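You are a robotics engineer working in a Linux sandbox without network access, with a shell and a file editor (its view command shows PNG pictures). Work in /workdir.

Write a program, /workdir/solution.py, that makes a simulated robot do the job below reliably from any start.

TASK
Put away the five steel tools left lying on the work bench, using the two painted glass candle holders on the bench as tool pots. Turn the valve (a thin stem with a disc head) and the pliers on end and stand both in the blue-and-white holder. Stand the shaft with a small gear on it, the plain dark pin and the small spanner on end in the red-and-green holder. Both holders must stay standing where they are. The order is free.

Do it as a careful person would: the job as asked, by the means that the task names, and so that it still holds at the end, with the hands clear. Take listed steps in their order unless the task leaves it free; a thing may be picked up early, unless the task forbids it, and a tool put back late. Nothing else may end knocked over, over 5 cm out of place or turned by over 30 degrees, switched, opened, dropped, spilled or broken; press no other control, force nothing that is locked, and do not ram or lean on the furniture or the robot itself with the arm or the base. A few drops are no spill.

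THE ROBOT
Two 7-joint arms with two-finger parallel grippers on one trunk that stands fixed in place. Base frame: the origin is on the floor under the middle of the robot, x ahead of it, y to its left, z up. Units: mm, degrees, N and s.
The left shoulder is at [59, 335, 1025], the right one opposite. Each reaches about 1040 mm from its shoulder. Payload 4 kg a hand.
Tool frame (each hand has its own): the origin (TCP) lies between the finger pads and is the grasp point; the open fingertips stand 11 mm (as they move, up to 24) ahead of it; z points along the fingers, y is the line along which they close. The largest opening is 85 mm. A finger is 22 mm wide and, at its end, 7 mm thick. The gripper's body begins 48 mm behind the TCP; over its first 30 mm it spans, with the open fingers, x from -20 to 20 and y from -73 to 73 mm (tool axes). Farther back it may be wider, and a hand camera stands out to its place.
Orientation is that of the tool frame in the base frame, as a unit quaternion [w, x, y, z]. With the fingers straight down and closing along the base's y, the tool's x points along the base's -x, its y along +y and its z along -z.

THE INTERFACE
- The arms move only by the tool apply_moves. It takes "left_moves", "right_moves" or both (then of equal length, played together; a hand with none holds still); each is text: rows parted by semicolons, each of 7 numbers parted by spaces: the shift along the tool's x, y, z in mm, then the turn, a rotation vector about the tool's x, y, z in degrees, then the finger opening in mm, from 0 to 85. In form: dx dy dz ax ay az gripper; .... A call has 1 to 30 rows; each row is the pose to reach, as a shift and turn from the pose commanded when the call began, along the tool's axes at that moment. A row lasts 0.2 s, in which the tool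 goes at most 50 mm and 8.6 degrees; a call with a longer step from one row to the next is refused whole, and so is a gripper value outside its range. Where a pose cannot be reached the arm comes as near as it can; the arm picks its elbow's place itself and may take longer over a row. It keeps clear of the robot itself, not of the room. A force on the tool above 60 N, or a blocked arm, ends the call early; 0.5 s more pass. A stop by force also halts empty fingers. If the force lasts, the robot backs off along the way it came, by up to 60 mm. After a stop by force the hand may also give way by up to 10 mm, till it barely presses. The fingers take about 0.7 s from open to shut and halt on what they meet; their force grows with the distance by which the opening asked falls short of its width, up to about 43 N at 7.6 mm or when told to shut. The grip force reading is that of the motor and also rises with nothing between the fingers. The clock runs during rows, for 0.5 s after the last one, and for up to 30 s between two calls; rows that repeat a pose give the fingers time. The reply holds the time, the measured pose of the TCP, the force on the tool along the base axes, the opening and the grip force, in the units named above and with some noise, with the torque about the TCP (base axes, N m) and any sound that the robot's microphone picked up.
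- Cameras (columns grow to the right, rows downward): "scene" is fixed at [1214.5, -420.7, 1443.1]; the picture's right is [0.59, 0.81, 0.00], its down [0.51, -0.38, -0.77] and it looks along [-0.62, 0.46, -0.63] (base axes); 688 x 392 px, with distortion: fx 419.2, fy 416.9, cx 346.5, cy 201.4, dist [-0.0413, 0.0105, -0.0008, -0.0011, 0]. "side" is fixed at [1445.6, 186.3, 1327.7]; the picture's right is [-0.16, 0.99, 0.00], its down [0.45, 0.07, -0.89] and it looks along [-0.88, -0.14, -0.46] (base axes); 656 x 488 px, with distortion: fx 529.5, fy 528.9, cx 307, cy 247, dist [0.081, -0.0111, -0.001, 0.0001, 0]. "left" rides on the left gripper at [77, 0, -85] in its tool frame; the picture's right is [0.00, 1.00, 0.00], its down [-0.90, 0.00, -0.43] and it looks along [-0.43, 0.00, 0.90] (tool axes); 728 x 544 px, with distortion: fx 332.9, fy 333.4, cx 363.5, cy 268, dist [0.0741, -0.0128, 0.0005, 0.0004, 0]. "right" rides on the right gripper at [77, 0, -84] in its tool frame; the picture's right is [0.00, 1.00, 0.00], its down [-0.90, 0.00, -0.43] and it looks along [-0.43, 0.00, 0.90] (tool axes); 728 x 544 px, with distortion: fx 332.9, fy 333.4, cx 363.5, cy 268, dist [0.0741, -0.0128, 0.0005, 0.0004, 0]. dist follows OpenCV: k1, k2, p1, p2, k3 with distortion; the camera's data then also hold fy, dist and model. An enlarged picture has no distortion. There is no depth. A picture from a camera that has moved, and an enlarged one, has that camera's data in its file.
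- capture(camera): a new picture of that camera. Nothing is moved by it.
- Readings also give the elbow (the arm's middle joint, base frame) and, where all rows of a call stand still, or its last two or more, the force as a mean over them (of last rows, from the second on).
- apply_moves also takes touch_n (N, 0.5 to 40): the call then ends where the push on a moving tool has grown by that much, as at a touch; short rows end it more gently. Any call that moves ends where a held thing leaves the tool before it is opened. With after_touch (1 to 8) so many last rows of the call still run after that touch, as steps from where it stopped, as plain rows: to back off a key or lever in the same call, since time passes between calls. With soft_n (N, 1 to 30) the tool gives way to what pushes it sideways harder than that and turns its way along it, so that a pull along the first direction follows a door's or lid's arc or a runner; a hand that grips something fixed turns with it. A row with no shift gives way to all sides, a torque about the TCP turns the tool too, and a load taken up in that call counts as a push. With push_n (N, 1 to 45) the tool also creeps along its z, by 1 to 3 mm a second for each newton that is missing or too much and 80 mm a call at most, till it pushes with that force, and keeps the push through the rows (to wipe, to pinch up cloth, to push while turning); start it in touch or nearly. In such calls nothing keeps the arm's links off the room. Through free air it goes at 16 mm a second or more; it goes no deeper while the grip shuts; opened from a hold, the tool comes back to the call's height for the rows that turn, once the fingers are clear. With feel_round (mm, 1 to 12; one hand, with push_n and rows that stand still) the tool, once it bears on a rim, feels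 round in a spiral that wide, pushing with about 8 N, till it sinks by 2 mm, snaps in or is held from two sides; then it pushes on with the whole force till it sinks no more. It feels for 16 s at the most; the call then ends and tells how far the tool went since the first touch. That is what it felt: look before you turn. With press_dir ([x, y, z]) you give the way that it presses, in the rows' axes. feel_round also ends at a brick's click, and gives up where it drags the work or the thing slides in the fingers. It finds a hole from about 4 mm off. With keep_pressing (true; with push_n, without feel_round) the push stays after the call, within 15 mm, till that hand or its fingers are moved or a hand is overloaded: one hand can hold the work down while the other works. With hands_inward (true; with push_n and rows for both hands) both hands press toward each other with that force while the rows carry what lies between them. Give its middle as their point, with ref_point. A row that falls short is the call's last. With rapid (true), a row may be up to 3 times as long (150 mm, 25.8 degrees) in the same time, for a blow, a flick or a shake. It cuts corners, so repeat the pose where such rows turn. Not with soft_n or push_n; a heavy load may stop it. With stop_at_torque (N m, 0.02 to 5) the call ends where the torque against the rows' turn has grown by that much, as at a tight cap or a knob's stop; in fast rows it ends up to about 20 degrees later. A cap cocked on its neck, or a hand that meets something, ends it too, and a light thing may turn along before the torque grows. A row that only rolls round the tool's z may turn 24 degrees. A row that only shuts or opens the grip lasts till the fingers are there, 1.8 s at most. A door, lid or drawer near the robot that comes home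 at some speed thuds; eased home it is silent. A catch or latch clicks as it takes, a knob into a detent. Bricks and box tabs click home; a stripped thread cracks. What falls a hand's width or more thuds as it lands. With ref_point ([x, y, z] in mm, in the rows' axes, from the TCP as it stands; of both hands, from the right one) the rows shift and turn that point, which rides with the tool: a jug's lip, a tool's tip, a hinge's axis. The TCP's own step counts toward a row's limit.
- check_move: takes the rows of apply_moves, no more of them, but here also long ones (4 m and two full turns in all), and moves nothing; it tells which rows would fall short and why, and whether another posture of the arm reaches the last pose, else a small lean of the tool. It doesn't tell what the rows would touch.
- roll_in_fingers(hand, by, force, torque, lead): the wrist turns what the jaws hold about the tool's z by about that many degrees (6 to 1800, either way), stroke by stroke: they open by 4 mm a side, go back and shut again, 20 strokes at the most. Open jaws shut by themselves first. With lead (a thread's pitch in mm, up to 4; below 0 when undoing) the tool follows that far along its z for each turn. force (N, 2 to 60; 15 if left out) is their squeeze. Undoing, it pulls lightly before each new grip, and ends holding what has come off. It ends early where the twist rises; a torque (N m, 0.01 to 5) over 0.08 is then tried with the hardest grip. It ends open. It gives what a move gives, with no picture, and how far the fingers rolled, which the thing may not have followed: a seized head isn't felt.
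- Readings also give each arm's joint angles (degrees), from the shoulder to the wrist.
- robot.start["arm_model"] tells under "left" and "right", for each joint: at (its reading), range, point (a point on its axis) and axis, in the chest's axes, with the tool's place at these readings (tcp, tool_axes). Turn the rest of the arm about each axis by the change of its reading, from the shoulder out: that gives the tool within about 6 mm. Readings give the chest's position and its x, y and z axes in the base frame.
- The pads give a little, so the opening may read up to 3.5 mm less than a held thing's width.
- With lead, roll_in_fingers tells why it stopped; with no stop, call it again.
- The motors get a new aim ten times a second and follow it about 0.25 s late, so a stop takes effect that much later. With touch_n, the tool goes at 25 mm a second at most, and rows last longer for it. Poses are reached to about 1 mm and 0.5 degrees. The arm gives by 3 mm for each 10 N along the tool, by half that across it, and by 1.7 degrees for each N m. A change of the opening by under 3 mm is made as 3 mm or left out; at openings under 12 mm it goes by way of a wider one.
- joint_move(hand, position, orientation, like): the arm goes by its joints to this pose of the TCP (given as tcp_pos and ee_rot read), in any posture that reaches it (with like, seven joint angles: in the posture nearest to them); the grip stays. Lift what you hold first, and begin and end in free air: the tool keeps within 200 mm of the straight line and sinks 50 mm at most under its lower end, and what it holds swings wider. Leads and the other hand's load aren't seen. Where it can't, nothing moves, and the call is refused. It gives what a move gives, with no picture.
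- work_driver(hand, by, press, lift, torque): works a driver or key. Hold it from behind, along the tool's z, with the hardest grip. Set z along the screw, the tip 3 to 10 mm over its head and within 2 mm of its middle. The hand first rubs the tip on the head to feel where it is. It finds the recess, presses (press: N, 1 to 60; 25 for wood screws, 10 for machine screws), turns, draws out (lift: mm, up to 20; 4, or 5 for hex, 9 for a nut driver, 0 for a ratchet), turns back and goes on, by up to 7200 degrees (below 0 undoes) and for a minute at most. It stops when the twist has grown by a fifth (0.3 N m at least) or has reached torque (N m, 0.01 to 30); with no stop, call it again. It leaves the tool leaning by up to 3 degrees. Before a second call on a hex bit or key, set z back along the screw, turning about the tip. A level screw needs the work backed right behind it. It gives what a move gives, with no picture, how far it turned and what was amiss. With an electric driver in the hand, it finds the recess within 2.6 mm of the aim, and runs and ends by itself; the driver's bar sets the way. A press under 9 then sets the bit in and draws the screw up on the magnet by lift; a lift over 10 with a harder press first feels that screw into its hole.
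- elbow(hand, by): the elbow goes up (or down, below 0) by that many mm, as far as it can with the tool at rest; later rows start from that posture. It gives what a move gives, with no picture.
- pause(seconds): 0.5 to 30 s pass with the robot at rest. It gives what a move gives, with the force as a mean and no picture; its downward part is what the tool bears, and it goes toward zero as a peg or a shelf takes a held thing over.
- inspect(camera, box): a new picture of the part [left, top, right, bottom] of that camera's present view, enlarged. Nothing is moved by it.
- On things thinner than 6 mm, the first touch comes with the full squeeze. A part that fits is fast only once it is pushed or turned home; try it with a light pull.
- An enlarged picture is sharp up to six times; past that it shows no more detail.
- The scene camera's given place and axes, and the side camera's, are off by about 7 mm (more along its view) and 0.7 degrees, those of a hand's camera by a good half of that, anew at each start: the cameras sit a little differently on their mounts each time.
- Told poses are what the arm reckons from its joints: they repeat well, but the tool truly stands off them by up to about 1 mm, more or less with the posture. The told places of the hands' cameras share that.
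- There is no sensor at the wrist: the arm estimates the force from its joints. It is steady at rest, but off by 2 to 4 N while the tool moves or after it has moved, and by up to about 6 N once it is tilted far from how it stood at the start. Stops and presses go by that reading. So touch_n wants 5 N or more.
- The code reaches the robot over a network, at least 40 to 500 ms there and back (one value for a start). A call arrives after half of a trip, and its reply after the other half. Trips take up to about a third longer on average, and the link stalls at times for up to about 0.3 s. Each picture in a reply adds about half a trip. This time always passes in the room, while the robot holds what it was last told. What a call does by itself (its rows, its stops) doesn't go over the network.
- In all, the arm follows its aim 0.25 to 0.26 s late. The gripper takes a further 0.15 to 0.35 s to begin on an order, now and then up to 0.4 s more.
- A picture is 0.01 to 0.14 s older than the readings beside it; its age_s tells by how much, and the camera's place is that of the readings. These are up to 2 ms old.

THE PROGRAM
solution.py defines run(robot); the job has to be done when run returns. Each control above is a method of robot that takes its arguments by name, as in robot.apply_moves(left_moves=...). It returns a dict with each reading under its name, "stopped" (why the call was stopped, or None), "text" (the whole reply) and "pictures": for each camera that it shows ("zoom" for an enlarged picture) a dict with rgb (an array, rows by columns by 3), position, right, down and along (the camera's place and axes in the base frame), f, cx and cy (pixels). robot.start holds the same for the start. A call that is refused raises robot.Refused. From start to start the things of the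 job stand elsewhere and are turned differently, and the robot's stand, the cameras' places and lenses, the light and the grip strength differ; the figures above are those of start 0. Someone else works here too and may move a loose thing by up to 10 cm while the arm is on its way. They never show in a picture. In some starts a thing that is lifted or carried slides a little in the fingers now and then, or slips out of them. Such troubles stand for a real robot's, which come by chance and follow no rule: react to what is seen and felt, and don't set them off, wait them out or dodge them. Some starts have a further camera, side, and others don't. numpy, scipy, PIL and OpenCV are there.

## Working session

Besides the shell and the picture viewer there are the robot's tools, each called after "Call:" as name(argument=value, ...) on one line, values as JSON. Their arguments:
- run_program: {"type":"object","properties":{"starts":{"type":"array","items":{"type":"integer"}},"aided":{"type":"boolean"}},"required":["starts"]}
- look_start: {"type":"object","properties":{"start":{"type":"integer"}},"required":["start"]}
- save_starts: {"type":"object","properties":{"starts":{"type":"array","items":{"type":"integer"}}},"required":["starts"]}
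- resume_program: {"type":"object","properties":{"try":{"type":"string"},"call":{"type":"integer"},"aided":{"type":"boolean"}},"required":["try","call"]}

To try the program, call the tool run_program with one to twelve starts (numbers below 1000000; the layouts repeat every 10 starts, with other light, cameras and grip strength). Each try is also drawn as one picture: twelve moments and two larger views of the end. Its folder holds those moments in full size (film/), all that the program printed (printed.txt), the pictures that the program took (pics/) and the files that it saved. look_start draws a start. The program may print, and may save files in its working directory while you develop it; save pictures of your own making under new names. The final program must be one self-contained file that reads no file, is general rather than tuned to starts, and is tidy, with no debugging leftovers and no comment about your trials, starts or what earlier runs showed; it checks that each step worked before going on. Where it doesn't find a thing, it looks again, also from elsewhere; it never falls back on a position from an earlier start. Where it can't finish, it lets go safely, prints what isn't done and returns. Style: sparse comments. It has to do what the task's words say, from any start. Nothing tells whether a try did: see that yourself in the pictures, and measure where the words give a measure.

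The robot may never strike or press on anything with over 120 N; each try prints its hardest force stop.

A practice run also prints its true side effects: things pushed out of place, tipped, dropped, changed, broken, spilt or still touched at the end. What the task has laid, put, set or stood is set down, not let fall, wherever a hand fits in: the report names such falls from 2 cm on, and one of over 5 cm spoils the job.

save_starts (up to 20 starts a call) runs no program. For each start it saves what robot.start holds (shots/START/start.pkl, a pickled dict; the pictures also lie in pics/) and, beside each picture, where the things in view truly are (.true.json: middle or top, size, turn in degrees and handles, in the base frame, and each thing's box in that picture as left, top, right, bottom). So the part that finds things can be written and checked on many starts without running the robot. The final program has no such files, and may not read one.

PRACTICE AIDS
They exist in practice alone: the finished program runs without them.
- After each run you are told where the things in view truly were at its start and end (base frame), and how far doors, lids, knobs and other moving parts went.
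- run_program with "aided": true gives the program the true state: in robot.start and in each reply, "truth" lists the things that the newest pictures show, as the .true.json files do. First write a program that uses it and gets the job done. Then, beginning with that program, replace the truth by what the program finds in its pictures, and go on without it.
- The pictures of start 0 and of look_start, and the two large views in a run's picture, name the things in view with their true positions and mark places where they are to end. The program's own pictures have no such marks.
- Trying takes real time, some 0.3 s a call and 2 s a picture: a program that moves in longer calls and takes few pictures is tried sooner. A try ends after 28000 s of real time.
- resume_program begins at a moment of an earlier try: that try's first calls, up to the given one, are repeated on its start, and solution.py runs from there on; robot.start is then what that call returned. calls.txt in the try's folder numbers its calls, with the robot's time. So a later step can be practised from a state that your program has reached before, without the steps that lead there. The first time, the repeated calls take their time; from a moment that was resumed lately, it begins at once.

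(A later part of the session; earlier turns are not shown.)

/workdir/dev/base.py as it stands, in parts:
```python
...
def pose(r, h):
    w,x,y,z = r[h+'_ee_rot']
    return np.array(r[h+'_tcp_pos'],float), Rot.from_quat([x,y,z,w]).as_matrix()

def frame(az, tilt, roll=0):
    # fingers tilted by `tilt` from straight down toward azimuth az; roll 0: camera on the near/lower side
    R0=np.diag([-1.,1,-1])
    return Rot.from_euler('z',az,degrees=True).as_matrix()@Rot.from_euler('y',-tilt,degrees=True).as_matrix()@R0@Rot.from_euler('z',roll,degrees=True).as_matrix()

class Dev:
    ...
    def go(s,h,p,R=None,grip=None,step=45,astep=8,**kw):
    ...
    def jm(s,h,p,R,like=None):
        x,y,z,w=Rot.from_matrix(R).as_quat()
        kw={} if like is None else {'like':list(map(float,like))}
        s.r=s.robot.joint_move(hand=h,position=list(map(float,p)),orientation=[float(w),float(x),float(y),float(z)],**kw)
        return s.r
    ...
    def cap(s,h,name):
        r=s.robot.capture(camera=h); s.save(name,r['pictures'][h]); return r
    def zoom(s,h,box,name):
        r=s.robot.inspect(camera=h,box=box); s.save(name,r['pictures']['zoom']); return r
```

View /workdir/runs/002_start0/film.png

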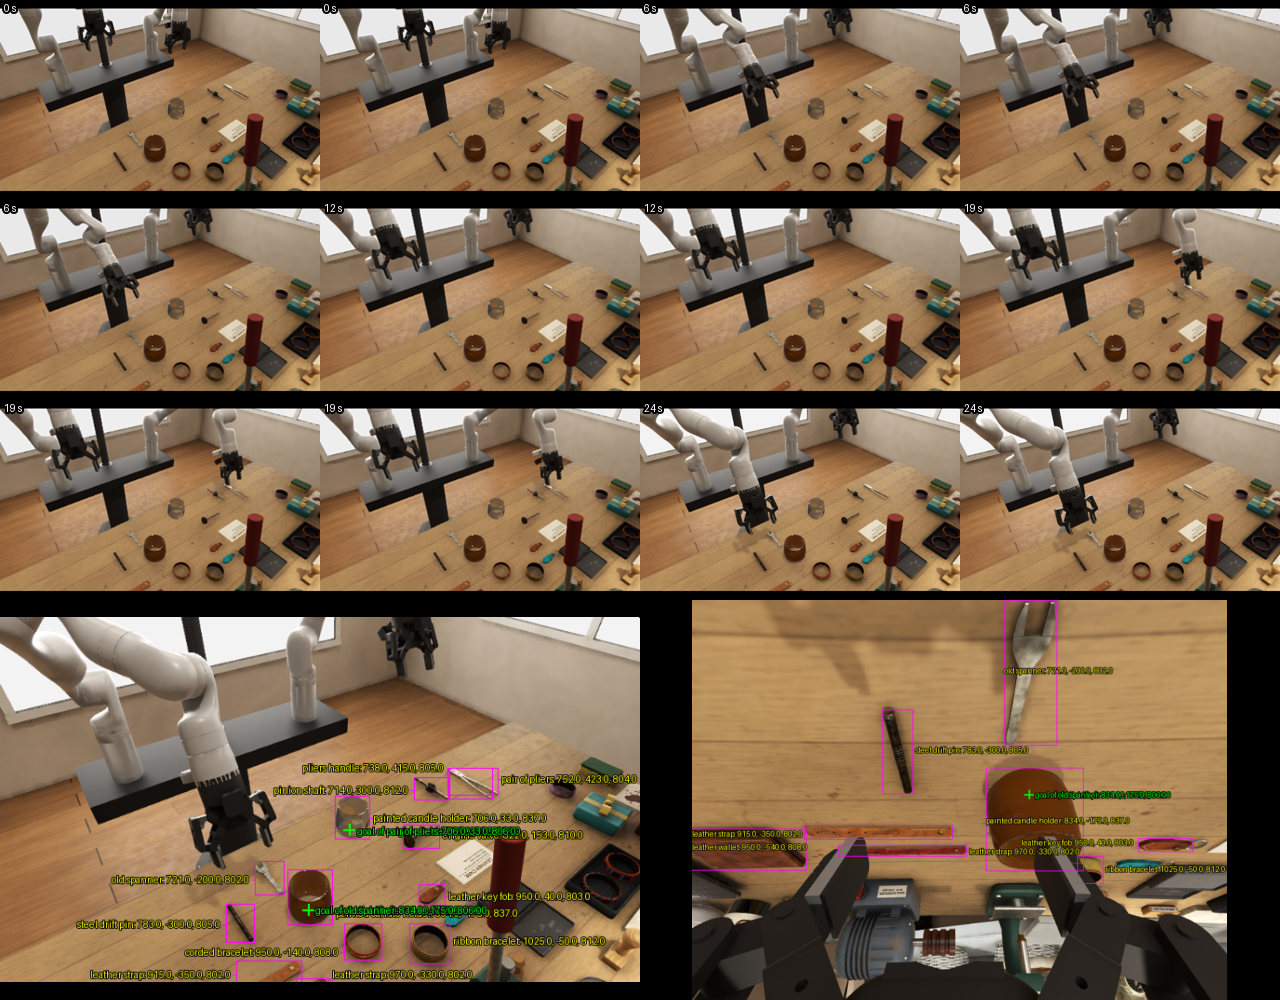

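```bash
cd /workdir; cat > dev/mont.py <<'E'
import sys,cv2,numpy as np,pickle
def load(f):
    if f.endswith('.pkl'): return pickle.load(open(f,'rb'))['rgb'][...,::-1].copy()
    return cv2.imread(f)
def mont(ims,cols,out,w=None,names=None):
    if w: ims=[cv2.resize(i,(w,int(i.shape[0]*w/i.shape[1])),interpolation=cv2.INTER_AREA if w<i.shape[1] else cv2.INTER_CUBIC) for i in ims]
    H=max(i.shape[0] for i in ims);W=max(i.shape[1] for i in ims)
    rows=(len(ims)+cols-1)//cols
    M=np.zeros((rows*H,cols*W,3),np.uint8)
    for k,i in enumerate(ims):
        i=i.copy()
        if names: cv2.putText(i,names[k],(3,14),0,0.45,(0,255,255),1)
        M[k//cols*H:k//cols*H+i.shape[0],k%cols*W:k%cols*W+i.shape[1]]=i
    cv2.imwrite(out,M)
if __name__=='__main__':
    out,cols,w=sys.argv[1],int(sys.argv[2]),int(sys.argv[3])
    mont([load(f) for f in sys.argv[4:]],cols,out,w,[f.split('/')[-1] if len(set(x.split('/')[1] for x in sys.argv[4:]))==1 else f.split('/')[1]+'/'+f.split('/')[-1] for f in sys.argv[4:]])
E
R=runs/002_start0; python3 dev/mont.py v/a.png 2 728 $R/{r1,r2,l1,l3}.pkl
```

```text
(no output)
```

View /workdir/v/a.png

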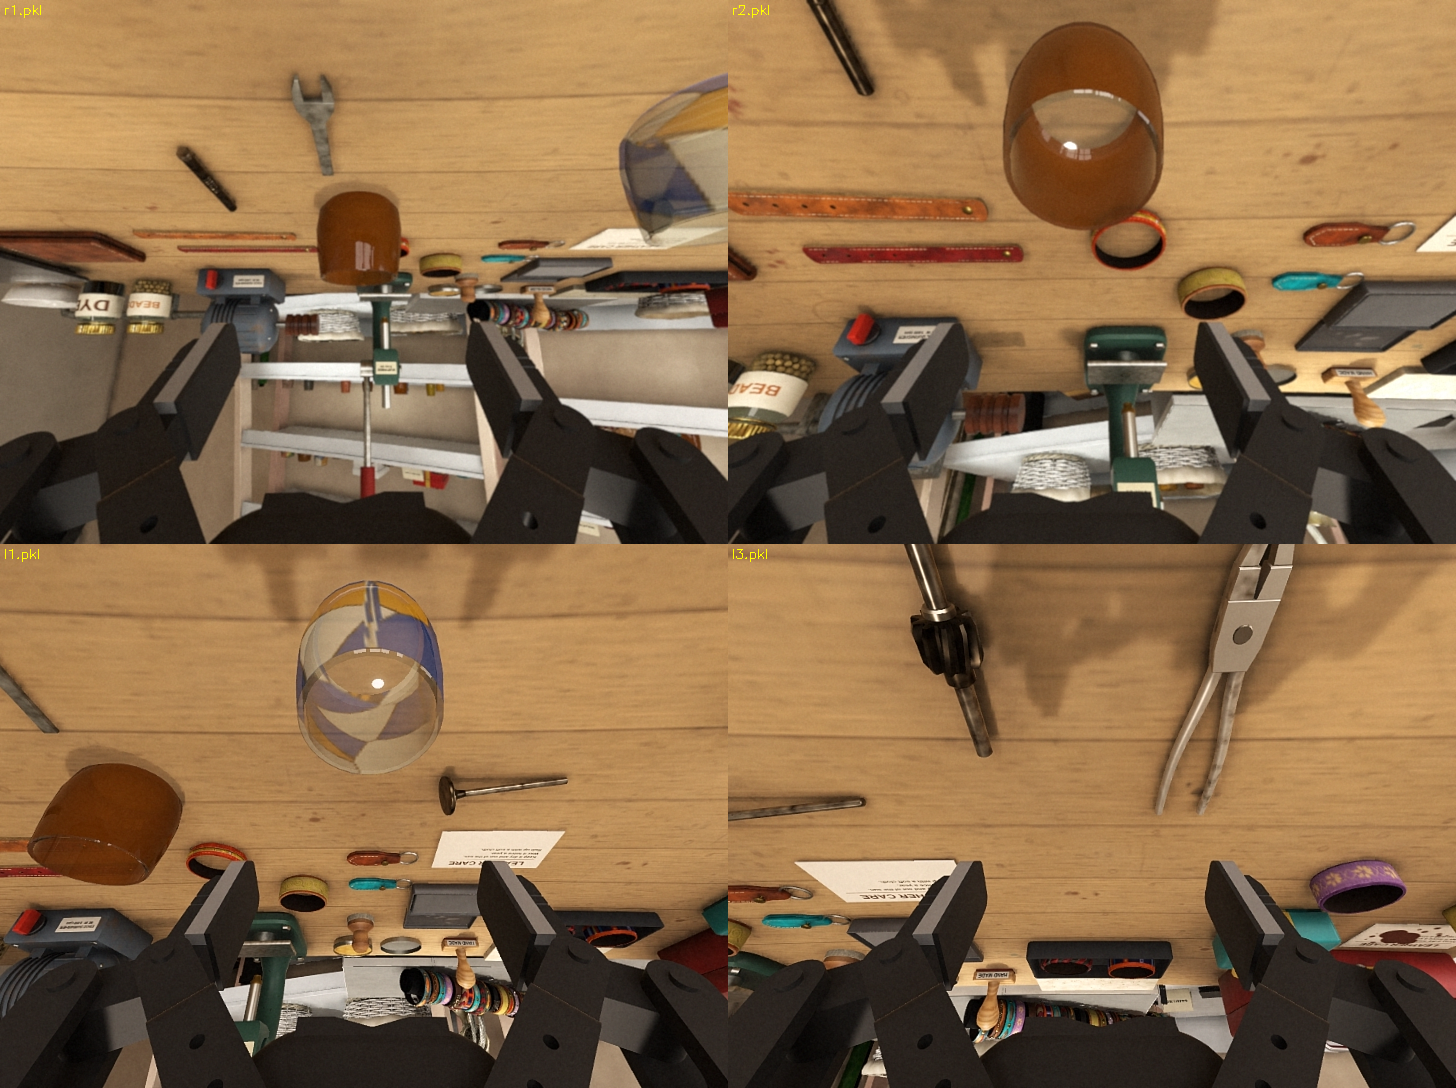

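```bash
cd /workdir; cat > dev/kin.py <<'E'
import numpy as np
from scipy.spatial.transform import Rotation as Rot

class Chain:
    def __init__(self, model, chest, axes):
        A = np.array(axes, float).T
        self.at = np.radians(model['at'])
        self.low, self.high = np.radians(model['range']).T
        self.point = np.array(model['point']) @ A.T + chest
        self.axis = np.array(model['axis']) @ A.T
        self.axis /= np.linalg.norm(self.axis, axis=1)[:, None]
        self.tcp = A @ model['tcp'] + chest
        self.rot = Rot.from_matrix(A @ np.array(model['tool_axes']).T).as_matrix()
        self.skew = [np.cross(np.eye(3), a) for a in self.axis]

    def forward(self, q):
        q = np.atleast_2d(q)
        R = np.tile(np.eye(3), (len(q), 1, 1))
        t = np.zeros((len(q), 3))
        points, axes = [], []
        for i, K in enumerate(self.skew):
            points.append(R @ self.point[i] + t)
            axes.append(R @ self.axis[i])
            a = (q[:, i] - self.at[i])[:, None, None]
            R = R @ (np.eye(3) + np.sin(a) * K + (1 - np.cos(a)) * (K @ K))
            t = points[-1] - R @ self.point[i]
        return R @ self.tcp + t, R @ self.rot, np.stack(points, 1), np.stack(axes, 1)

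    def solve(self, p, R, q, rest=None, steps=40, margin=0.1):
        q = np.array(q, float)
        for k in range(steps):
            tp, tR, points, axes = self.forward(q)
            e = np.hstack([(p - tp) / 300, Rot.from_matrix(R @ tR.transpose(0, 2, 1)).as_rotvec()])
            J = np.concatenate([np.cross(axes, tp[:, None] - points) / 300, axes], 2)
            e *= np.minimum(1, 0.5 / (np.linalg.norm(e, axis=1, keepdims=True) + 1e-9))
            pull = np.maximum(0, self.low + 3*margin - q) - np.maximum(0, q - self.high + 3*margin)
            if rest is not None:
                pull[:, 2] += 0.15 * (rest - q[:, 2])
            if k > steps - 8: pull *= 0
            Jt = J.transpose(0, 2, 1)
            y = np.linalg.solve(Jt @ J + 1e-3 * np.eye(6), e[..., None] - Jt @ pull[..., None])
            q = np.clip(q + pull + (J @ y)[..., 0], self.low + margin, self.high - margin)
        return q, np.linalg.norm(e, axis=1) < 0.01
E
cat > dev/t1.py <<'E'
import sys; sys.path.insert(0,'dev')
from base import *; from kin import *
st=pickle.load(open('shots/0/start.pkl','rb'))
for h,s in (('left',1),('right',-1)):
    c=Chain(st['arm_model'][h],np.array(st['chest position']),st['chest axes'])
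    print(c.forward(np.radians([-37.3, 14.6, -53.5, 91.1, 20.6, 56.8, 159.3]))[0])
    for p,az,tilt,roll in [((600,250*s,1100),0,0,0),((600,250*s,1100),0,25,180),((600,250*s,1100),0,10,90),((600,250*s,1100),0,10,-90),((700,50*s,1050),0,10,180),((750,-200,900),-35 if s>0 else 10,50,0),((750,-200,900),-35 if s>0 else 10,50,180),((700,0,900),-25*s,80,0),((700,0,900),-25*s,80,180),((700,0,900),0,45,0),((700,0,900),-60*s,45,0)]:
        seeds=np.radians([[-15,35,-45,80,j5,j6,j7] for j5,j6 in ((20,70),(20,-40),(-120,60),(120,60)) for j7 in (-120,0,120)])
        t=time.time()
        q,ok=c.solve(np.array(p,float),frame(az,tilt,roll),seeds,rest=np.radians(-45))
        print(h,p,az,tilt,roll,'%.3f'%(time.time()-t))
        for x in np.unique(np.round(np.degrees(q[ok])/5)*5,axis=0): print('    ',x)
E
python3 dev/t1.py
```

```text
[[ 559.57405094  299.31920006 1100.7166351 ]]
left (600, 250, 1100) 0 0 0 0.012
     [ -10.   40.  -45.   50. -155. -100.  -25.]
     [-10.  40. -45.  50.  25. 100. 155.]
     [-10.  40. -45.  50.  30. 100. 155.]
left (600, 250, 1100) 0 25 180 0.011
     [-20.  20. -50.  85.  30.  60. -30.]
     [ -20.   20.  -45.   85. -155.  -60.  150.]
     [-20.  20. -45.  85.  25.  60. -30.]
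     [-20.  20. -40.  85.  25.  60. -25.]
left (600, 250, 1100) 0 10 90 0.011
     [ -15.   30.  -50.   65.   25.   85. -115.]
     [ -15.   30.  -45.   65. -155.  -85.   65.]
     [ -15.   30.  -45.   65.   25.   85. -115.]
left (600, 250, 1100) 0 10 -90 0.011
     [-140.  -55.  -75.   65.  115. -105.  -60.]
     [ -15.   30.  -45.   65. -155.  -85. -115.]
     [-15.  30. -45.  65.  25.  85.  65.]
     [-10.  30. -40.  65.  20.  80.  70.]
left (700, 50, 1050) 0 10 180 0.011
     [  20.   60.  -45.   15. -135. -100.  150.]
     [ 20.  60. -45.  15.  45. 100. -30.]
     [ 20.  60. -40.  15.  40. 100. -30.]
     [ 20.  60. -35.  15.  35. 100. -30.]
     [ 20.  60. -35.  15.  40. 100. -30.]
     [  30.   55.   20.   15.  170. -100.  160.]
left (750, -200, 900) -35 50 0 0.011
     [ 20.  65. -50.  60. -90. -30. -55.]
     [ 20.  65. -45.  60. -95. -30. -55.]
     [ 20.  65. -45.  60.  85.  30. 125.]
     [ 20.  65. -45.  60.  90.  30. 125.]
     [ 30.  60. -20.  60.  60.  20. 135.]
     [  30.   60.  -15.   60. -125.  -15.  -45.]
     [ 45.  60.  10.  60. 160. -10.  10.]
     [  45.   60.   15.   60.  -30.   15. -160.]
left (750, -200, 900) -35 50 180 0.011
     [ 20.  65. -45.  60. -90. -30. 125.]
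     [ 20.  65. -45.  60.  85.  30. -55.]
     [ 20.  65. -45.  60.  90.  30. -55.]
     [ 25.  65. -35.  60.  80.  25. -55.]
     [  30.   60.  -25.   60. -115.  -20.  130.]
     [ 35.  60.  -5.  60.  25.  10. -20.]
     [ 40.  60.   0.  60.  10.  10. -10.]
     [ 40.  60.   5.  60.   5.  10. -10.]
     [  45.   60.   15.   60.  150.  -15. -160.]
left (700, 0, 900) -25 80 0 0.011
     [  -5.   75.  -55.  110.   -0.  -70. -125.]
     [   0.   70.  -45.  110.   -5.  -70. -140.]
     [  -0.   70.  -45.  110.   -5.  -70. -135.]
     [ 40.  55.  15. 110.  -5. -65. 170.]
left (700, 0, 900) -25 80 180 0.011
     [ -5.  70. -50. 110.  -0. -70.  45.]
     [ -5.  75. -55. 110.  -0. -70.  50.]
     [  0.  65. -45. 110.  -5. -70.  40.]
     [  5.  65. -40. 110.  -5. -70.  35.]
     [  5.  65. -35. 110.  -5. -70.  35.]
left (700, 0, 900) 0 45 0 0.011
     [  15.   55.  -45.   85.  -85.  -55. -100.]
     [ 15.  55. -45.  85.  95.  55.  80.]
     [  15.   55.  -40.   85.  -85.  -50. -100.]
     [ 15.  55. -40.  85.  95.  50.  80.]
     [  45.   45.   15.   85. -130.  -20.  -85.]
     [ 50.  45.  25.  85.  35.  15. 105.]
     [ 65.  50.  45.  85. 160. -15. -25.]
left (700, 0, 900) -60 45 0 0.011
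     [ -15.   60.  -55.   80. -145.  -25.   20.]
     [ -10.   55.  -50.   80. -160.  -20.   30.]
     [ -10.   55.  -45.   80.    5.   20. -135.]
     [ -10.   55.  -45.   80.   10.   20. -140.]
     [ -10.   60.  -55.   80.   30.   20. -155.]
     [  -5.   50.  -35.   80.  -20.   20. -115.]
     [  -5.   50.  -35.   80.  -15.   20. -120.]
     [ -5.  50. -30.  80. 160. -20.  65.]
     [  -0.   50.  -30.   80.  -25.   20. -110.]
     [ -0.  50. -30.  80. 155. -20.  70.]
[[ 559.44308909 -299.9235501  1100.78860647]]
right (600, -250, 1100) 0 0 0 0.012
     [ -10.   40.  -45.   50. -155. -100.  -25.]
     [-10.  40. -45.  50.  25. 100. 155.]
     [-10.  40. -45.  50.  30. 100. 155.]
right (600, -250, 1100) 0 25 180 0.012
     [-20.  20. -50.  85.  30.  60. -30.]
     [ -20.   20.  -45.   85. -155.  -60.  150.]
     [-20.  20. -45.  85.  25.  60. -30.]
     [-20.  20. -40.  85.  25.  60. -30.]
     [-20.  20. -40.  85.  25.  60. -25.]
right (600, -250, 1100) 0 10 90 0.011
     [-140.  -55.  -75.   65.  115. -105.  -60.]
     [ -15.   30.  -45.   65. -155.  -85. -115.]
     [-15.  30. -45.  65.  25.  85.  65.]
     [-10.  30. -35.  65.  20.  80.  70.]
right (600, -250, 1100) 0 10 -90 0.013
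     [ -15.   30.  -50.   65.   25.   85. -115.]
     [ -15.   30.  -45.   65. -155.  -85.   65.]
     [ -15.   30.  -45.   65.   25.   85. -115.]
right (700, -50, 1050) 0 10 180 0.011
     [  20.   60.  -45.   15. -135. -100.  150.]
     [ 20.  60. -45.  15.  45. 100. -30.]
     [ 20.  60. -40.  15.  40. 100. -30.]
     [ 20.  60. -40.  15.  45. 100. -30.]
     [ 20.  60. -35.  15.  35. 100. -30.]
     [ 20.  60. -35.  15.  40. 100. -30.]
     [  30.   55.   20.   15.  170. -100.  160.]
right (750, -200, 900) 10 50 0 0.011
     [-20.  55. -55. 100. -60. -35. -95.]
     [ -15.   50.  -45.  100.  -55.  -30. -105.]
     [-15.  50. -45. 100. 125.  30.  75.]
     [-15.  50. -45. 100. 125.  30.  80.]
     [ -10.   45.  -35.  100.  -55.  -25. -110.]
     [-10.  45. -35. 100. 125.  25.  70.]
     [  -5.   45.  -25.  100.  -45.  -20. -130.]
     [  15.   40.   10.  100. -160.   15.  -25.]
     [ 15.  40.  10. 100.  15. -10. 160.]
right (750, -200, 900) 10 50 180 0.012
     [-20.  50. -50. 100. -55. -30.  80.]
     [ -20.   50.  -50.  100.  120.   30. -100.]
     [ -15.   50.  -45.  100.  125.   30. -105.]
     [ -15.   50.  -40.  100.  125.   30. -105.]
     [-10.  45. -35. 100. -50. -25.  65.]
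     [-10.  45. -30. 100. -50. -25.  65.]
     [ -5.  45. -25. 100. -45. -20.  55.]
     [ 10.  40.  -0. 100. -10. -10.  10.]
     [  15.   40.   10.  100. -160.   15.  155.]
right (700, 0, 900) 25 80 0 0.012
     [  -5.   75.  -55.  110.   -0.  -70. -125.]
     [   0.   70.  -45.  110.   -5.  -70. -140.]
     [  -0.   70.  -45.  110.   -5.  -70. -135.]
     [ 40.  55.  15. 110.  -5. -65. 170.]
right (700, 0, 900) 25 80 180 0.011
     [ -5.  70. -50. 110.  -0. -70.  45.]
     [ -5.  75. -55. 110.  -0. -70.  50.]
     [  0.  65. -45. 110.  -5. -70.  40.]
     [  5.  65. -40. 110.  -5. -70.  35.]
     [  5.  65. -35. 110.  -5. -70.  35.]
right (700, 0, 900) 0 45 0 0.011
     [  15.   55.  -45.   85.  -85.  -55. -100.]
     [ 15.  55. -45.  85.  95.  55.  80.]
     [  15.   55.  -40.   85.  -85.  -55. -100.]
     [ 15.  55. -40.  85.  95.  50.  80.]
     [  45.   45.   15.   85. -130.  -20.  -85.]
     [ 50.  45.  25.  85.  35.  15. 105.]
     [ 65.  50.  45.  85. 160. -15. -25.]
right (700, 0, 900) 60 45 0 0.012
     [ -15.   60.  -55.   80. -145.  -25.   20.]
     [ -10.   55.  -50.   80. -160.  -20.   30.]
     [ -10.   55.  -45.   80.    5.   20. -135.]
     [ -10.   55.  -45.   80.   10.   20. -140.]
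     [ -10.   60.  -55.   80.   30.   20. -155.]
     [  -5.   50.  -35.   80.  -20.   20. -115.]
     [  -5.   50.  -35.   80.  -15.   20. -120.]
     [ -5.  50. -30.  80. 160. -20.  65.]
     [  -0.   50.  -30.   80.  -25.   20. -110.]
     [ -0.  50. -30.  80. 155. -20.  70.]
```

```bash
cd /workdir; cat > dev/e2.py <<'E'
def run(robot):
    d=Dev(robot); st=robot.start
    C={h:Chain(st['arm_model'][h],np.array(st['chest position']),st['chest axes']) for h in ('left','right')}
    def to(h,cam,az,tilt,roll,j7=None):
        R=frame(az,tilt,roll); p=np.array(cam,float)-R@[77,0,-85]
        q0=np.radians(d.r[h+'_joint angles'])
        if j7 is not None: q0[6]=np.radians(j7)
        q,ok=C[h].solve(p,R,q0[None],rest=np.radians(-45))
        t=d.r['time_s']
        try:
            d.jm(h,p,R,np.degrees(q[0]))
        except robot.Refused as e:
            print('refused',e); return
        print(h,ok,np.degrees(q[0]).round(),d.r[h+'_joint angles'],(pose(d.r,h)[0]-p).round(1),round(d.r['time_s']-t,1),d.r['stopped'],d.r[h+'_contact_force'])
    T={t['name']:t for t in st['truth']}
    for h,s in (('left',1),('right',-1)):
        to(h,(520,300*s,1200),0,5,0); d.cap(h,h+'_s0')
        to(h,(680,380*s,1150),-20*s,12,-90*s, 65); d.cap(h,h+'_s1')
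        to(h,(600,280*s,1180),0,25,180,-30); d.cap(h,h+'_s2')
        to(h,(660,40*s,1150),-25*s,20,180,-30); d.cap(h,h+'_s3')
        for n in (['engine valve','pinion shaft','pair of pliers'] if s>0 else ['steel drift pin','old spanner']):
            c=T[n]['centre']
            to(h,(c[0]-30,c[1],1100),0,25,180,-30)
            d.zoom(h,[363-120,235-90,363+120,235+90],n.split()[-1])
        for i,t in enumerate([t for t in st['truth'] if t['name']=='candle holder']):
            c=t['top']
            if (i==0)==(s>0):
                to(h,(c[0]-30,c[1],1100),0,25,180,-30)
                d.zoom(h,[363-80,232-60,363+80,232+60],'top%d'%i)
                to(h,(c[0]-250,c[1],950),0,45,0,100)
                d.zoom(h,[363-100,290-75,363+100,290+75],'side%d'%i)
        to(h,(420,450*s,1200),0,25,180,-30)
        d.cap(h,h+'_open')
        d.go(h,pose(d.r,h)[0],grip=0); robot.pause(seconds=1);d.cap(h,h+'_shut')
        print(d.r['text'])
E
cat dev/base.py dev/kin.py dev/e2.py > solution.py
```

```text
(no output)
```

Call:
run_program(starts=[3], aided=true)

```text
start 3: the program ran to its end; ended at 93 s after 44 calls; force stops 0; side effects: none; picture: runs/003_start3/film.png
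truly, at the start (base frame, mm): engine valve middle [772.0, 154.0, 810.0], turned 32.0 degrees; candle holder top [642.0, 28.0, 806.0], turned -87.0 degrees; pinion shaft middle [664.0, 300.0, 812.0], turned -90.0 degrees; candle holder top [794.0, -161.0, 806.0], turned 53.0 degrees; steel drift pin middle [733.0, -300.0, 805.0], turned -90.0 degrees; old spanner middle [671.0, -200.0, 802.0], turned -90.0 degrees; pair of pliers middle [702.0, 423.0, 804.0], turned -90.0 degrees; painted candle holder middle [642.0, 28.0, 837.0], turned -25.0 degrees; pliers handle middle [688.0, 415.0, 805.0], turned to -0.0 degrees (shut 0.0, open 28.0); painted candle holder middle [794.0, -161.0, 837.0], turned 122.0 degrees; corded bracelet middle [900.0, -140.0, 808.0], turned -90.0 degrees; leather strap middle [865.0, -350.0, 802.0], turned -92.0 degrees
truly, at the end (base frame, mm): engine valve middle [772.0, 154.0, 810.0], turned 32.0 degrees; candle holder top [642.0, 28.0, 806.0], turned -87.0 degrees; pinion shaft middle [664.0, 300.0, 812.0], turned -90.0 degrees; candle holder top [794.0, -161.0, 806.0], turned 53.0 degrees; steel drift pin middle [733.0, -300.0, 805.0], turned -90.0 degrees; old spanner middle [671.0, -200.0, 802.0], turned -90.0 degrees; pair of pliers middle [702.0, 423.0, 804.0], turned -90.0 degrees; pliers handle middle [688.0, 415.0, 805.0], turned to -0.0 degrees (shut 0.0, open 28.0)
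truly, parts that move: pliers handle turns from 0 (shut) to 28 (open) degrees: -0 at the start, -0 to -0 on the way, -0 at the end; tag drawer slides from 0 (shut) to 320 (open) mm: 0 at the start, 0 to 0 on the way, 0 at the end; brown fob key ring turns from -120 (shut) to 120 (open) degrees: -0.1 at the start, -0.1 to -0.1 on the way, -0.1 at the end; strap drawer slides from 0 (shut) to 320 (open) mm: 0 at the start, 0 to 0 on the way, 0 at the end; teal fob key ring turns from -120 (shut) to 120 (open) degrees: -0.1 at the start, -0.1 to -0.1 on the way, -0.1 at the end; brown fob rivet slides from 0 (shut) to 3 (open) mm: 0 at the start, 0 to 0 on the way, 0 at the end; burnisher switch turns from 0 (shut) to 60 (open) degrees: 0 at the start, 0 to 0 on the way, 0 at the end; tool drawer slides from 0 (shut) to 320 (open) mm: 0 at the start, 0 to 0 on the way, 0 at the end
-1.1, 0.1]
right_mean force: [0.34, -1.12, 0.13]
right_torque: [0.27, 0.12, -0.11]
right_width: 85.3
right_finger_force: 0.1
right_joint angles: [-10.0, 30.3, -45.8, 79.9, 21.9, 78.8, 144.0]
right_elbow: [264.0, -373.0, 1390.2]
left joints allow a turn about the tool's z of: [140.0, -270.0]
chest position: [0.0, -0.1, 1024.9]
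chest axes: [[1.0, 0.0, 0.0], [0.0, 1.0, 0.0], [0.0, 0.0, 1.0]]
right [ True] [-18.  36. -50.  52.  29.  96. 160.] [-17.6, 35.8, -48.9, 52.5, 28.6, 96.1, 160.5] [ 0.1 -0.4  0.5] 4.4 None [-0.1, 2.0, 0.4]
right [ True] [-23.  52. -45.  31.  31.  93. 111.] [-22.5, 51.5, -41.3, 30.3, 27.6, 93.0, 111.8] [-0.  -0.4 -0.1] 4.1 None [-0.3, 2.1, 0.8]
right [ True] [-28.  15. -46.  95.  22.  52. -24.] [-26.1, 14.6, -42.4, 94.7, 19.7, 50.9, -22.5] [0.1 0.  0.2] 8.2 None [3.0, -0.2, -2.6]
right [ True] [  2.  36. -45.  69.  32.  65. -21.] [2.9, 36.1, -44.4, 69.7, 31.8, 64.6, -21.4] [-0.4  0.1 -0.4] 2.7 None [0.8, -0.8, -1.0]
right [ True] [-23.  34. -44.  86.  38.  48. -32.] [-21.9, 33.3, -41.1, 85.7, 34.9, 46.9, -29.0] [-0.  -0.6 -0.1] 2.6 None [0.5, 1.5, 0.1]
right [ True] [-12.  29. -44.  94.  42.  47. -49.] [-11.1, 27.7, -41.8, 94.4, 39.6, 46.5, -47.0] [-0.1  0.3  0.4] 2.3 None [1.3, -2.2, 0.3]
right [ True] [ -3.  45. -44.  66.  47.  60. -43.] [-1.9, 44.5, -41.0, 65.8, 44.6, 59.2, -41.5] [ 0.1 -0.4 -0.2] 2.6 None [1.5, 0.2, -0.7]
right [ True] [ -5.  36. -43. 107.  98.  39.  76.] [-3.5, 35.4, -40.4, 107.1, 96.2, 37.6, 76.8] [0.1 0.4 0.5] 7.4 None [-0.5, -0.1, -2.7]
right [ True] [-74. -12. -32. 112. -26.  61.  50.] [-76.1, -12.4, -33.8, 112.0, -26.6, 61.7, 51.0] [ 0.1 -0.1  0.4] 7.6 None [-0.5, -0.5, -0.9]
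time_s: 90.9
left_tcp_pos: [386.4, 449.8, 1090.4]
left_ee_rot: [0.0, 0.977, 0.001, 0.215]
left_contact_force: [-0.3, -0.1, -0.1]
left_mean force: [-0.28, -0.13, -0.11]
left_torque: [-0.16, 0.19, -0.04]
left_width: 0.0
left_finger_force: 30.2
left_joint angles: [-66.1, -11.4, -26.8, 112.2, -23.6, 60.2, 47.4]
left_elbow: [19.8, 254.1, 1437.0]
right_tcp_pos: [386.2, -450.1, 1090.6]
right_ee_rot: [-0.001, 0.976, -0.001, 0.216]
right_contact_force: [-0.5, -0.5, -0.9]
right_mean force: [-0.54, -0.48, -0.9]
right_torque: [0.14, 0.08, -0.13]
right_width: 0.0
right_finger_force: 28.1
right_joint angles: [-76.1, -12.4, -33.8, 112.0, -26.6, 61.7, 51.0]
right_elbow: [31.1, -240.9, 1435.0]
right joints allow a turn about the tool's z of: [270.0, -130.0]
chest position: [0.0, -0.1, 1024.9]
chest axes: [[1.0, 0.0, 0.0], [0.0, 1.0, 0.0], [0.0, 0.0, 1.0]]
```

```bash
cd /workdir; R=runs/003_start3; head -12 $R/printed.txt; python3 dev/mont.py v/a.png 3 520 $R/{valve,shaft,pliers,pin,spanner,top0,top1,side0,side1}.pkl;  python3 dev/mont.py v/b.png 3 520 $R/{left,right}_s{0,1,2,3}.pkl $R/left_shut.pkl
```

```text
left [ True] [-18.  36. -50.  52.  29.  96. 160.] [-17.6, 36.0, -49.2, 52.5, 28.7, 96.2, 160.4] [-0.  -0.3  0.1] 2.5 None [1.6, 2.1, 1.3]
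left [ True] [-23.  52. -45.  31.  31.  93. 111.] [-22.8, 51.4, -42.2, 30.6, 28.2, 92.8, 111.5] [ 0.1  0.2 -0.1] 3.9 None [0.6, 0.8, -0.2]
left [ True] [-29.  15. -46.  95.  22.  52. -24.] [-25.6, 14.7, -42.2, 94.5, 20.3, 51.4, -23.0] [ 0.1  0.2 -0.2] 8.2 None [0.0, 0.3, -0.2]
left [ True] [  2.  36. -45.  70.  32.  65. -21.] [2.7, 36.2, -44.7, 69.5, 31.8, 64.8, -21.3] [-0.2 -0.3  0.2] 2.7 None [0.9, -1.0, 0.5]
left [ True] [ -3.  43. -44.  71.  47.  59. -46.] [-1.9, 42.2, -40.9, 70.2, 44.0, 57.9, -43.9] [ 0.3  0.  -0.5] 2.5 None [-1.3, -0.1, 0.6]
left [ True] [-28.  25. -45.  99.  34.  42. -32.] [-29.2, 25.8, -46.9, 99.0, 35.0, 42.1, -32.7] [-0.4  0.8  0.1] 2.7 None [-0.2, 0.1, -1.5]
left [ True] [-41.  32. -46.  90.  30.  44. -13.] [-41.4, 32.0, -46.4, 90.0, 29.7, 44.1, -12.6] [-0.  -0.2  0.5] 2.4 None [0.4, 0.3, 1.6]
left [ True] [ 12.  36. -44.  83.  50.  60. -69.] [11.5, 36.0, -45.1, 83.1, 50.7, 60.7, -69.3] [ 0.1 -0.2  0.2] 4.2 None [-0.7, -0.1, 0.6]
left [ True] [ 22.  33. -44. 114.  89.  57.  58.] [22.4, 32.4, -42.9, 114.4, 88.8, 56.3, 57.6] [ 0.1  0.3 -0.1] 7.9 None [1.2, -1.1, -0.2]
left [ True] [-67. -12. -27. 112. -24.  60.  48.] [-66.3, -11.6, -26.9, 112.3, -23.7, 59.9, 48.0] [ 0.4  0.1 -0. ] 7.0 None [1.4, -0.1, -0.3]
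time_s: 46.6
left_tcp_pos: [386.3, 449.8, 1090.4]
```

View /workdir/v/a.png

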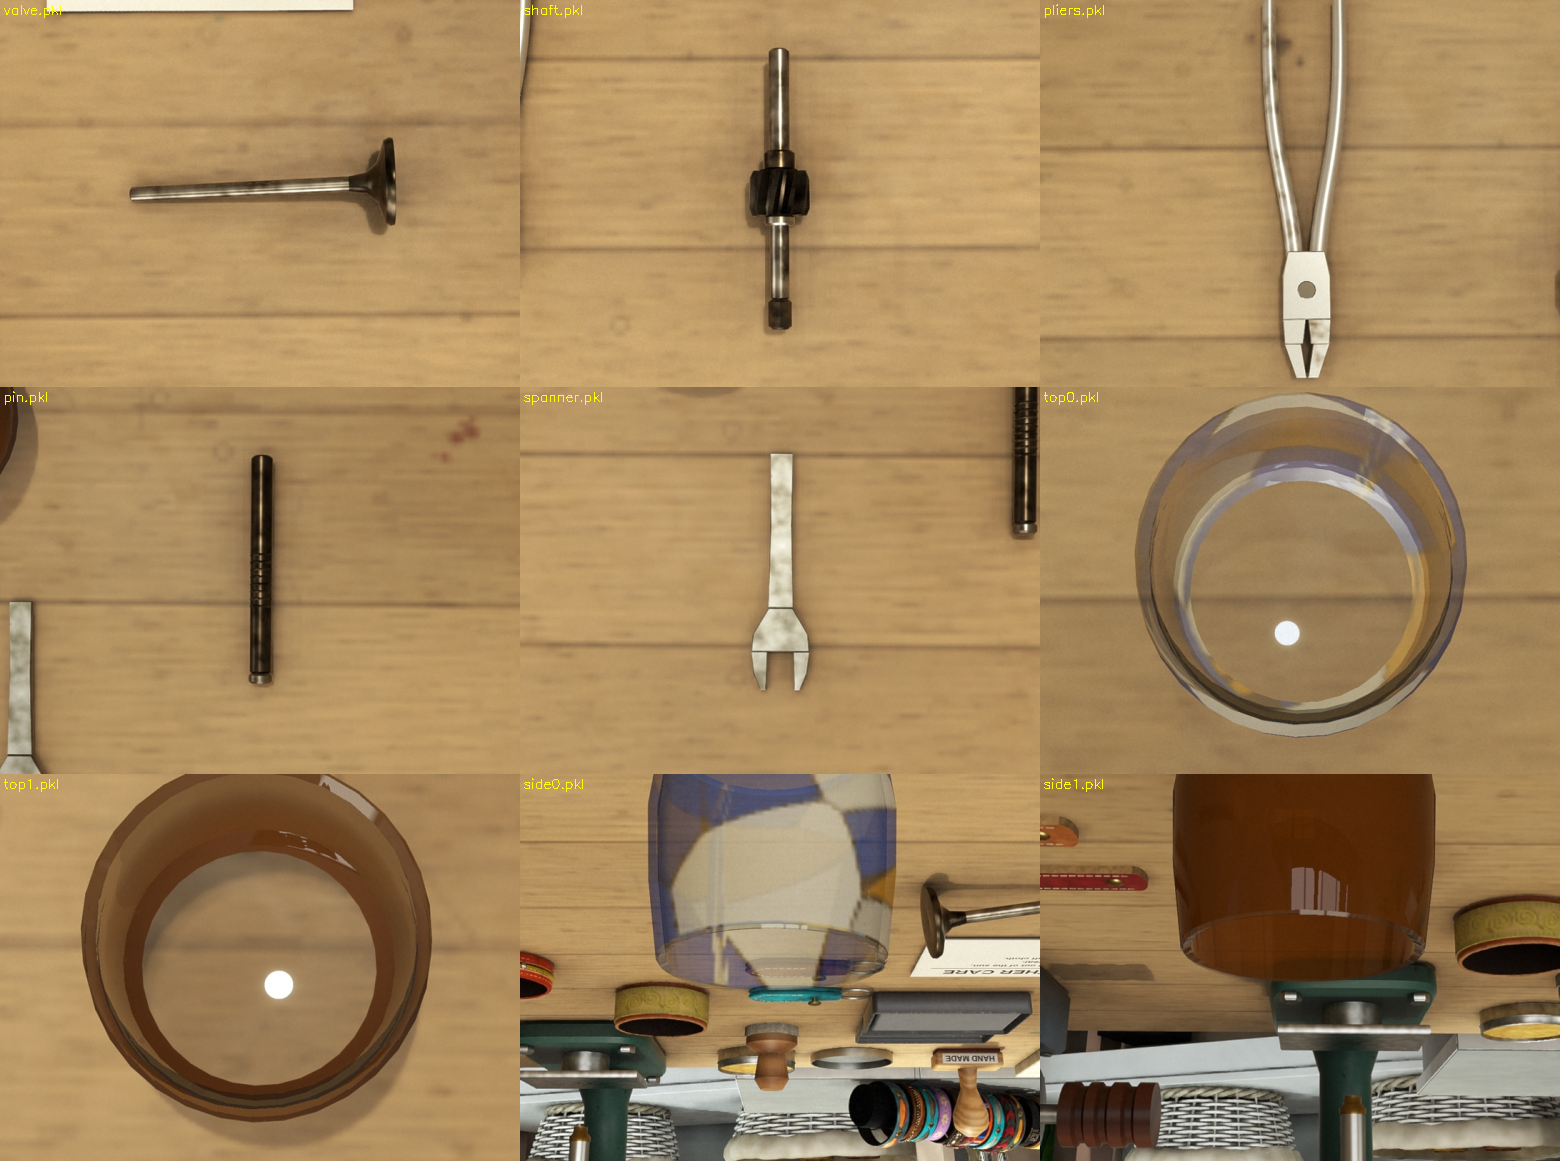

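View /workdir/v/b.png

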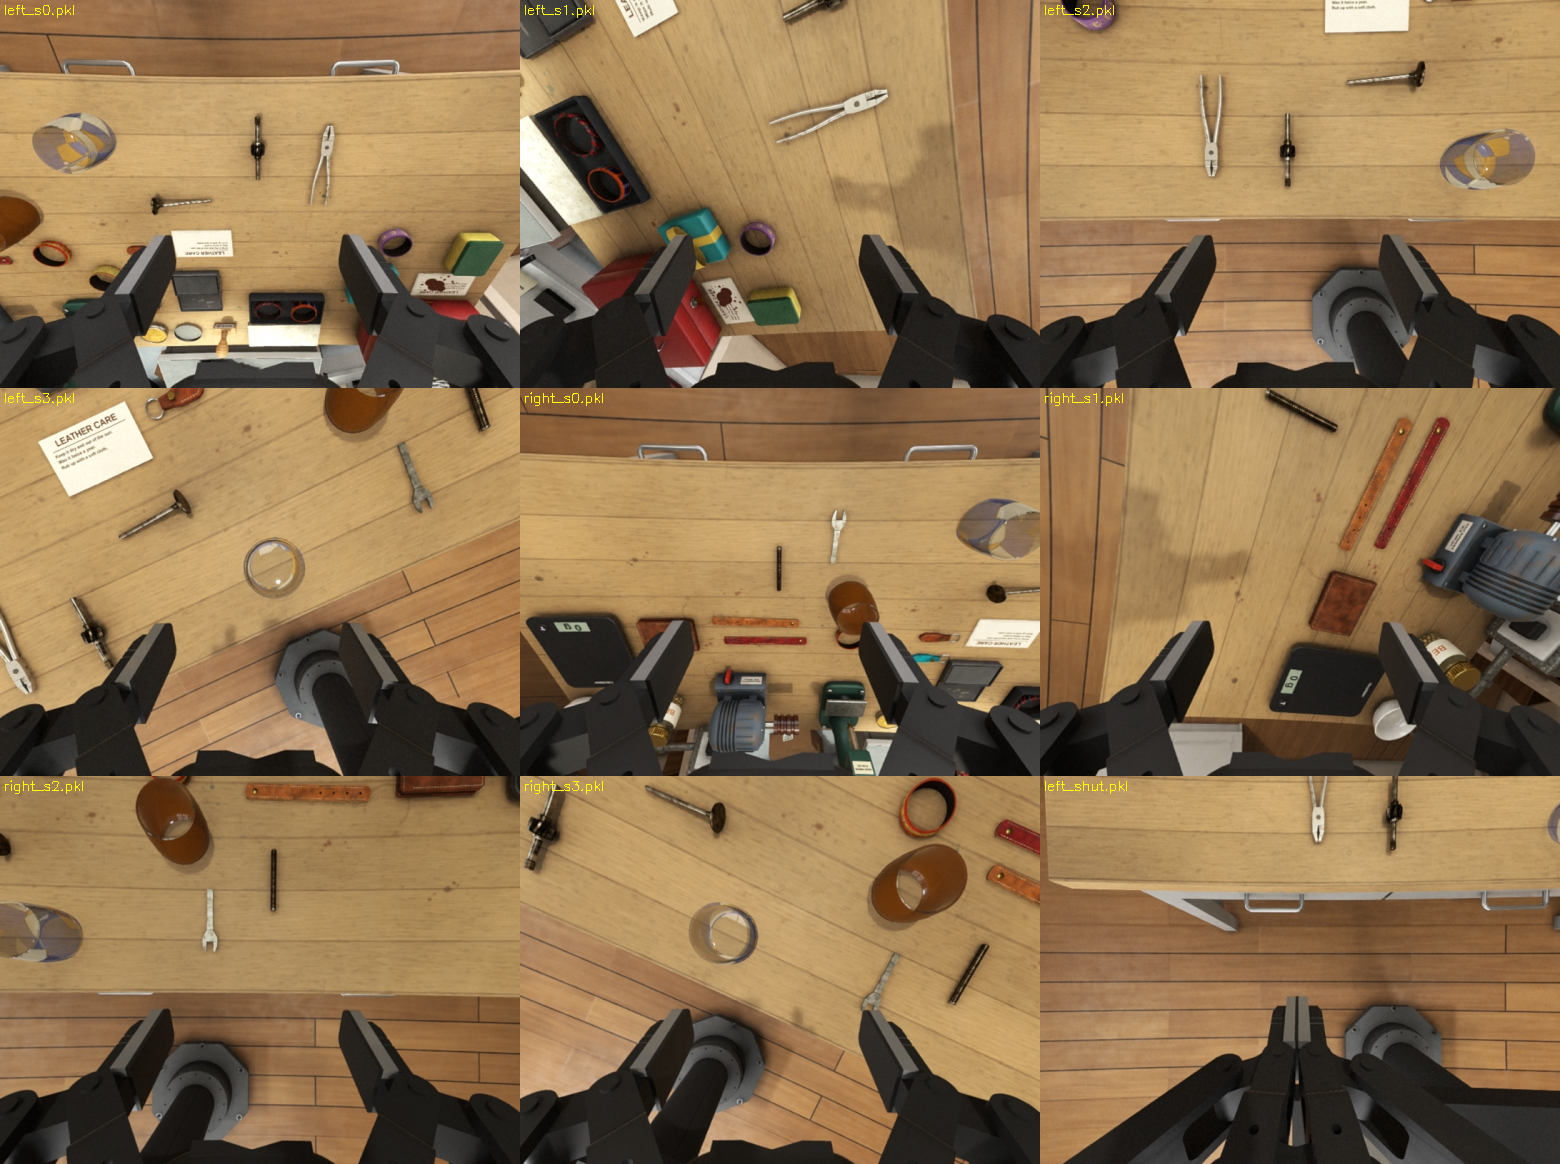

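```bash
cd /workdir; cat > dev/cam.py <<'E'
import cv2
import numpy as np
from scipy.optimize import least_squares
from scipy.spatial.transform import Rotation as Rot


class View:
    """A picture with its camera; mount is the camera's offset (3 mm, 3 degrees) from the told pose."""

    def __init__(self, picture, hand=None, mount=np.zeros(6)):
        self.rgb, self.hand = picture['rgb'], hand
        self.K = np.array([[picture['f'], 0, picture['cx']], [0, picture.get('fy', picture['f']), picture['cy']], [0, 0, 1]], float)
        self.dist = np.array(picture.get('dist', np.zeros(5)), float)
        self.told_pos = np.array(picture['position'], float)
        self.told_rot = Rot.from_matrix(np.column_stack([picture[k] for k in ('right', 'down', 'along')])).as_matrix()
        self.set_mount(mount)

    def set_mount(self, mount):
        self.pos = self.told_pos + self.told_rot @ mount[:3]
        self.rot = self.told_rot @ Rot.from_rotvec(mount[3:], degrees=True).as_matrix()

    def project(self, points):
        c = (points - self.pos) @ self.rot
        depth = np.maximum(c[..., 2], 1e-3)
        x, y = np.clip(c[..., 0] / depth, -1.6, 1.6), np.clip(c[..., 1] / depth, -1.6, 1.6)
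        k1, k2, p1, p2, _ = self.dist
        r = x * x + y * y
        g = 1 + r * (k1 + r * k2)
        u = x * g + 2 * p1 * x * y + p2 * (r + 2 * x * x)
        v = y * g + p1 * (r + 2 * y * y) + 2 * p2 * x * y
        return np.stack([u * self.K[0, 0] + self.K[0, 2], v * self.K[1, 1] + self.K[1, 2]], -1)

    def on_plane(self, camera_rays, z):
        d = camera_rays @ self.rot.T
        return self.pos[:2] + d[:, :2] * ((z - self.pos[2]) / d[:, 2:])

    def camera_rays(self, points):
        c = (points - self.pos) @ self.rot
        return c / c[:, 2:]

    def sample(self, image, points):
        px = self.project(points).astype(np.float32)
        h, w = image.shape[:2]
        seen = (px[..., 0] > 1) & (px[..., 0] < w - 2) & (px[..., 1] > 1) & (px[..., 1] < h - 2)
        seen &= (px[..., 1] - self.K[1, 2]) / self.K[1, 1] < 0.07
        return cv2.remap(image, px[..., 0], px[..., 1], cv2.INTER_LINEAR, borderMode=cv2.BORDER_REPLICATE), seen


def grid(xs, ys, z):
    X, Y = np.meshgrid(xs, ys, indexing='ij')
    return np.stack([X, Y, np.full(X.shape, z)], -1).astype(np.float32)


def texture(view, points, fine, coarse):
    grey = np.log(cv2.cvtColor(view.rgb, cv2.COLOR_RGB2GRAY).astype(np.float32) + 12)
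    g, seen = view.sample(grey, points)
    return cv2.GaussianBlur(g, (0, 0), fine) - cv2.GaussianBlur(g, (0, 0), coarse), seen


def rough_height(views):
    def agreement(z):
        maps = [texture(v, grid(np.arange(560, 960, 4.), np.arange(-560, 560, 4.), z), 1.2, 5) for v in views]
        t = np.array([np.clip(m, -0.1, 0.1) * s for m, s in maps])
        n = sum(s.astype(int) for _, s in maps)
        own = (t ** 2).sum(0)
        return (t.sum(0) ** 2 - own).sum() / ((own * (n - 1)).sum() + 1e-9)
    return max(np.arange(680., 921, 8), key=agreement)


def calibrate(views, z):
    """Fits both hand cameras' mounts and the bench height to patches seen in several views."""
    x = np.r_[np.zeros(12), z]
    prior = np.tile([4, 4, 4, 0.5, 0.5, 0.5], 2)

    def apply(x):
        for v in views:
            v.set_mount(x[:6] if v.hand == 'left' else x[6:12])

    for reach, scale in ((20, 2.0), (6, 0.6), (3, 0.35)):
        points = grid(np.arange(480, 1000.), np.arange(-650, 650.), x[12])
        maps = [texture(v, points, 1.0, 5) for v in views]
        half, pairs = 14, []
        box = np.ones((2 * (half + reach) + 3,) * 2, np.uint8)
        inner = [cv2.erode(s.astype(np.uint8), box, borderValue=0) for _, s in maps]
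        for a, b in ((a, b) for a in range(len(views)) for b in range(a)):
            corners = cv2.goodFeaturesToTrack(np.clip(maps[a][0], -0.08, 0.08), 60, 0.01, 18, mask=inner[a] & inner[b], blockSize=11)
            found = []
            for j, i in ([] if corners is None else corners[:, 0].astype(int)):
                w = half + reach
                score = cv2.matchTemplate(maps[b][0][i - w:i + w + 1, j - w:j + w + 1], maps[a][0][i - half:i + half + 1, j - half:j + half + 1], cv2.TM_CCOEFF_NORMED)
                m, n = np.unravel_index(score.argmax(), score.shape)
                if score[m, n] > 0.7 and 0 < m < 2 * reach and 0 < n < 2 * reach:
                    shift = [m - reach + peak(score[m - 1:m + 2, n]), n - reach + peak(score[m, n - 1:n + 2]), 0]
                    found.append((points[i, j], points[i, j] + shift))
            if found:
                found = np.array(found)
                pairs.append((views[a], views[a].camera_rays(found[:, 0]), views[b], views[b].camera_rays(found[:, 1])))

        def misfit(x):
            apply(x)
            return np.concatenate([(va.on_plane(ra, x[12]) - vb.on_plane(rb, x[12])).ravel() for va, ra, vb, rb in pairs] + [x[:12] / prior * scale * 0.5])

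        x = least_squares(misfit, x, loss='cauchy', f_scale=scale, x_scale=np.r_[prior, 4]).x
        error = np.abs(misfit(x)[:-12])
        print(len(error)//2, np.median(error).round(2), x.round(2))
    return {'left': x[:6], 'right': x[6:12]}, x[12]


def peak(three):
    a, b, c = three
    return 0.5 * (a - c) / min(a - 2 * b + c, -1e-9)
E
cat > dev/t2.py <<'E'
import sys,pickle,time; sys.path.insert(0,'dev')
from cam import *
np.set_printoptions(suppress=True,linewidth=200)
R='runs/003_start3/'
views=[View(pickle.load(open(R+f'{h}_s{i}.pkl','rb')),h) for h in('left','right') for i in range(4)]
t=time.time(); z=rough_height(views); print(z,time.time()-t)
m,z=calibrate(views,z); print(time.time()-t)
P=grid(np.arange(500,1000.),np.arange(-600,600.),z)
ims=[]
for v in views:
    o,s=v.sample(v.rgb,P); ims.append(np.where(s[...,None],o,np.nan))
M=np.nan_to_num(np.nanmean(ims,0)).astype(np.uint8)
cv2.imwrite('v/a.png',M[::-1,::-1,::-1])
ims=[]
T={'valve':(772,154,812,'left'),'shaft':(664,300,812,'left'),'pliers':(702,423,806,'left'),'pin':(733,-300,805,'right'),'spanner':(671,-200,804,'right')}
for n,(x,y,zz,h) in T.items():
    v=View(pickle.load(open(R+n+'.pkl','rb')),h,m[h])
    if n=='valve': P=grid(np.arange(-25,25,.125)+x,np.arange(-85,85,.125)+y,zz)
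    else: P=grid(np.arange(-85,85,.125)+x,np.arange(-25,25,.125)+y,zz).transpose(1,0,2)
    o,s=v.sample(v.rgb,P); o=o[40:-40].copy()
    for k in range(-80,81,10):
        cv2.line(o,((k+85)*8,0),((k+85)*8,12),(0,0,255)); cv2.putText(o,str(k),((k+85)*8-10,24),0,.4,(0,0,255))
        for j in range(-15,16,5): cv2.circle(o,((k+85)*8,(j+20)*8),1,(0,0,255),-1)
    ims.append(o)
cv2.imwrite('v/b.png',np.vstack(ims)[...,::-1])
E
python3 dev/t2.py 2>&1 | grep -v Warn
```

```text
  M=np.nan_to_num(np.nanmean(ims,0)).astype(np.uint8)
800.0 0.7406730651855469
791 0.38 [  0.91  -2.83  -1.75   0.14   0.13   0.18   2.26   1.87  -1.65   0.2   -0.1   -0.3  797.59]
726 0.37 [  0.99  -2.89  -1.61   0.13   0.12   0.2    2.68   1.37  -1.04   0.14  -0.16  -0.31 797.16]
662 0.33 [  1.06  -2.41  -2.57   0.16   0.11   0.2    2.54   2.06  -1.93   0.19  -0.14  -0.3  798.16]
3.062337875366211
```

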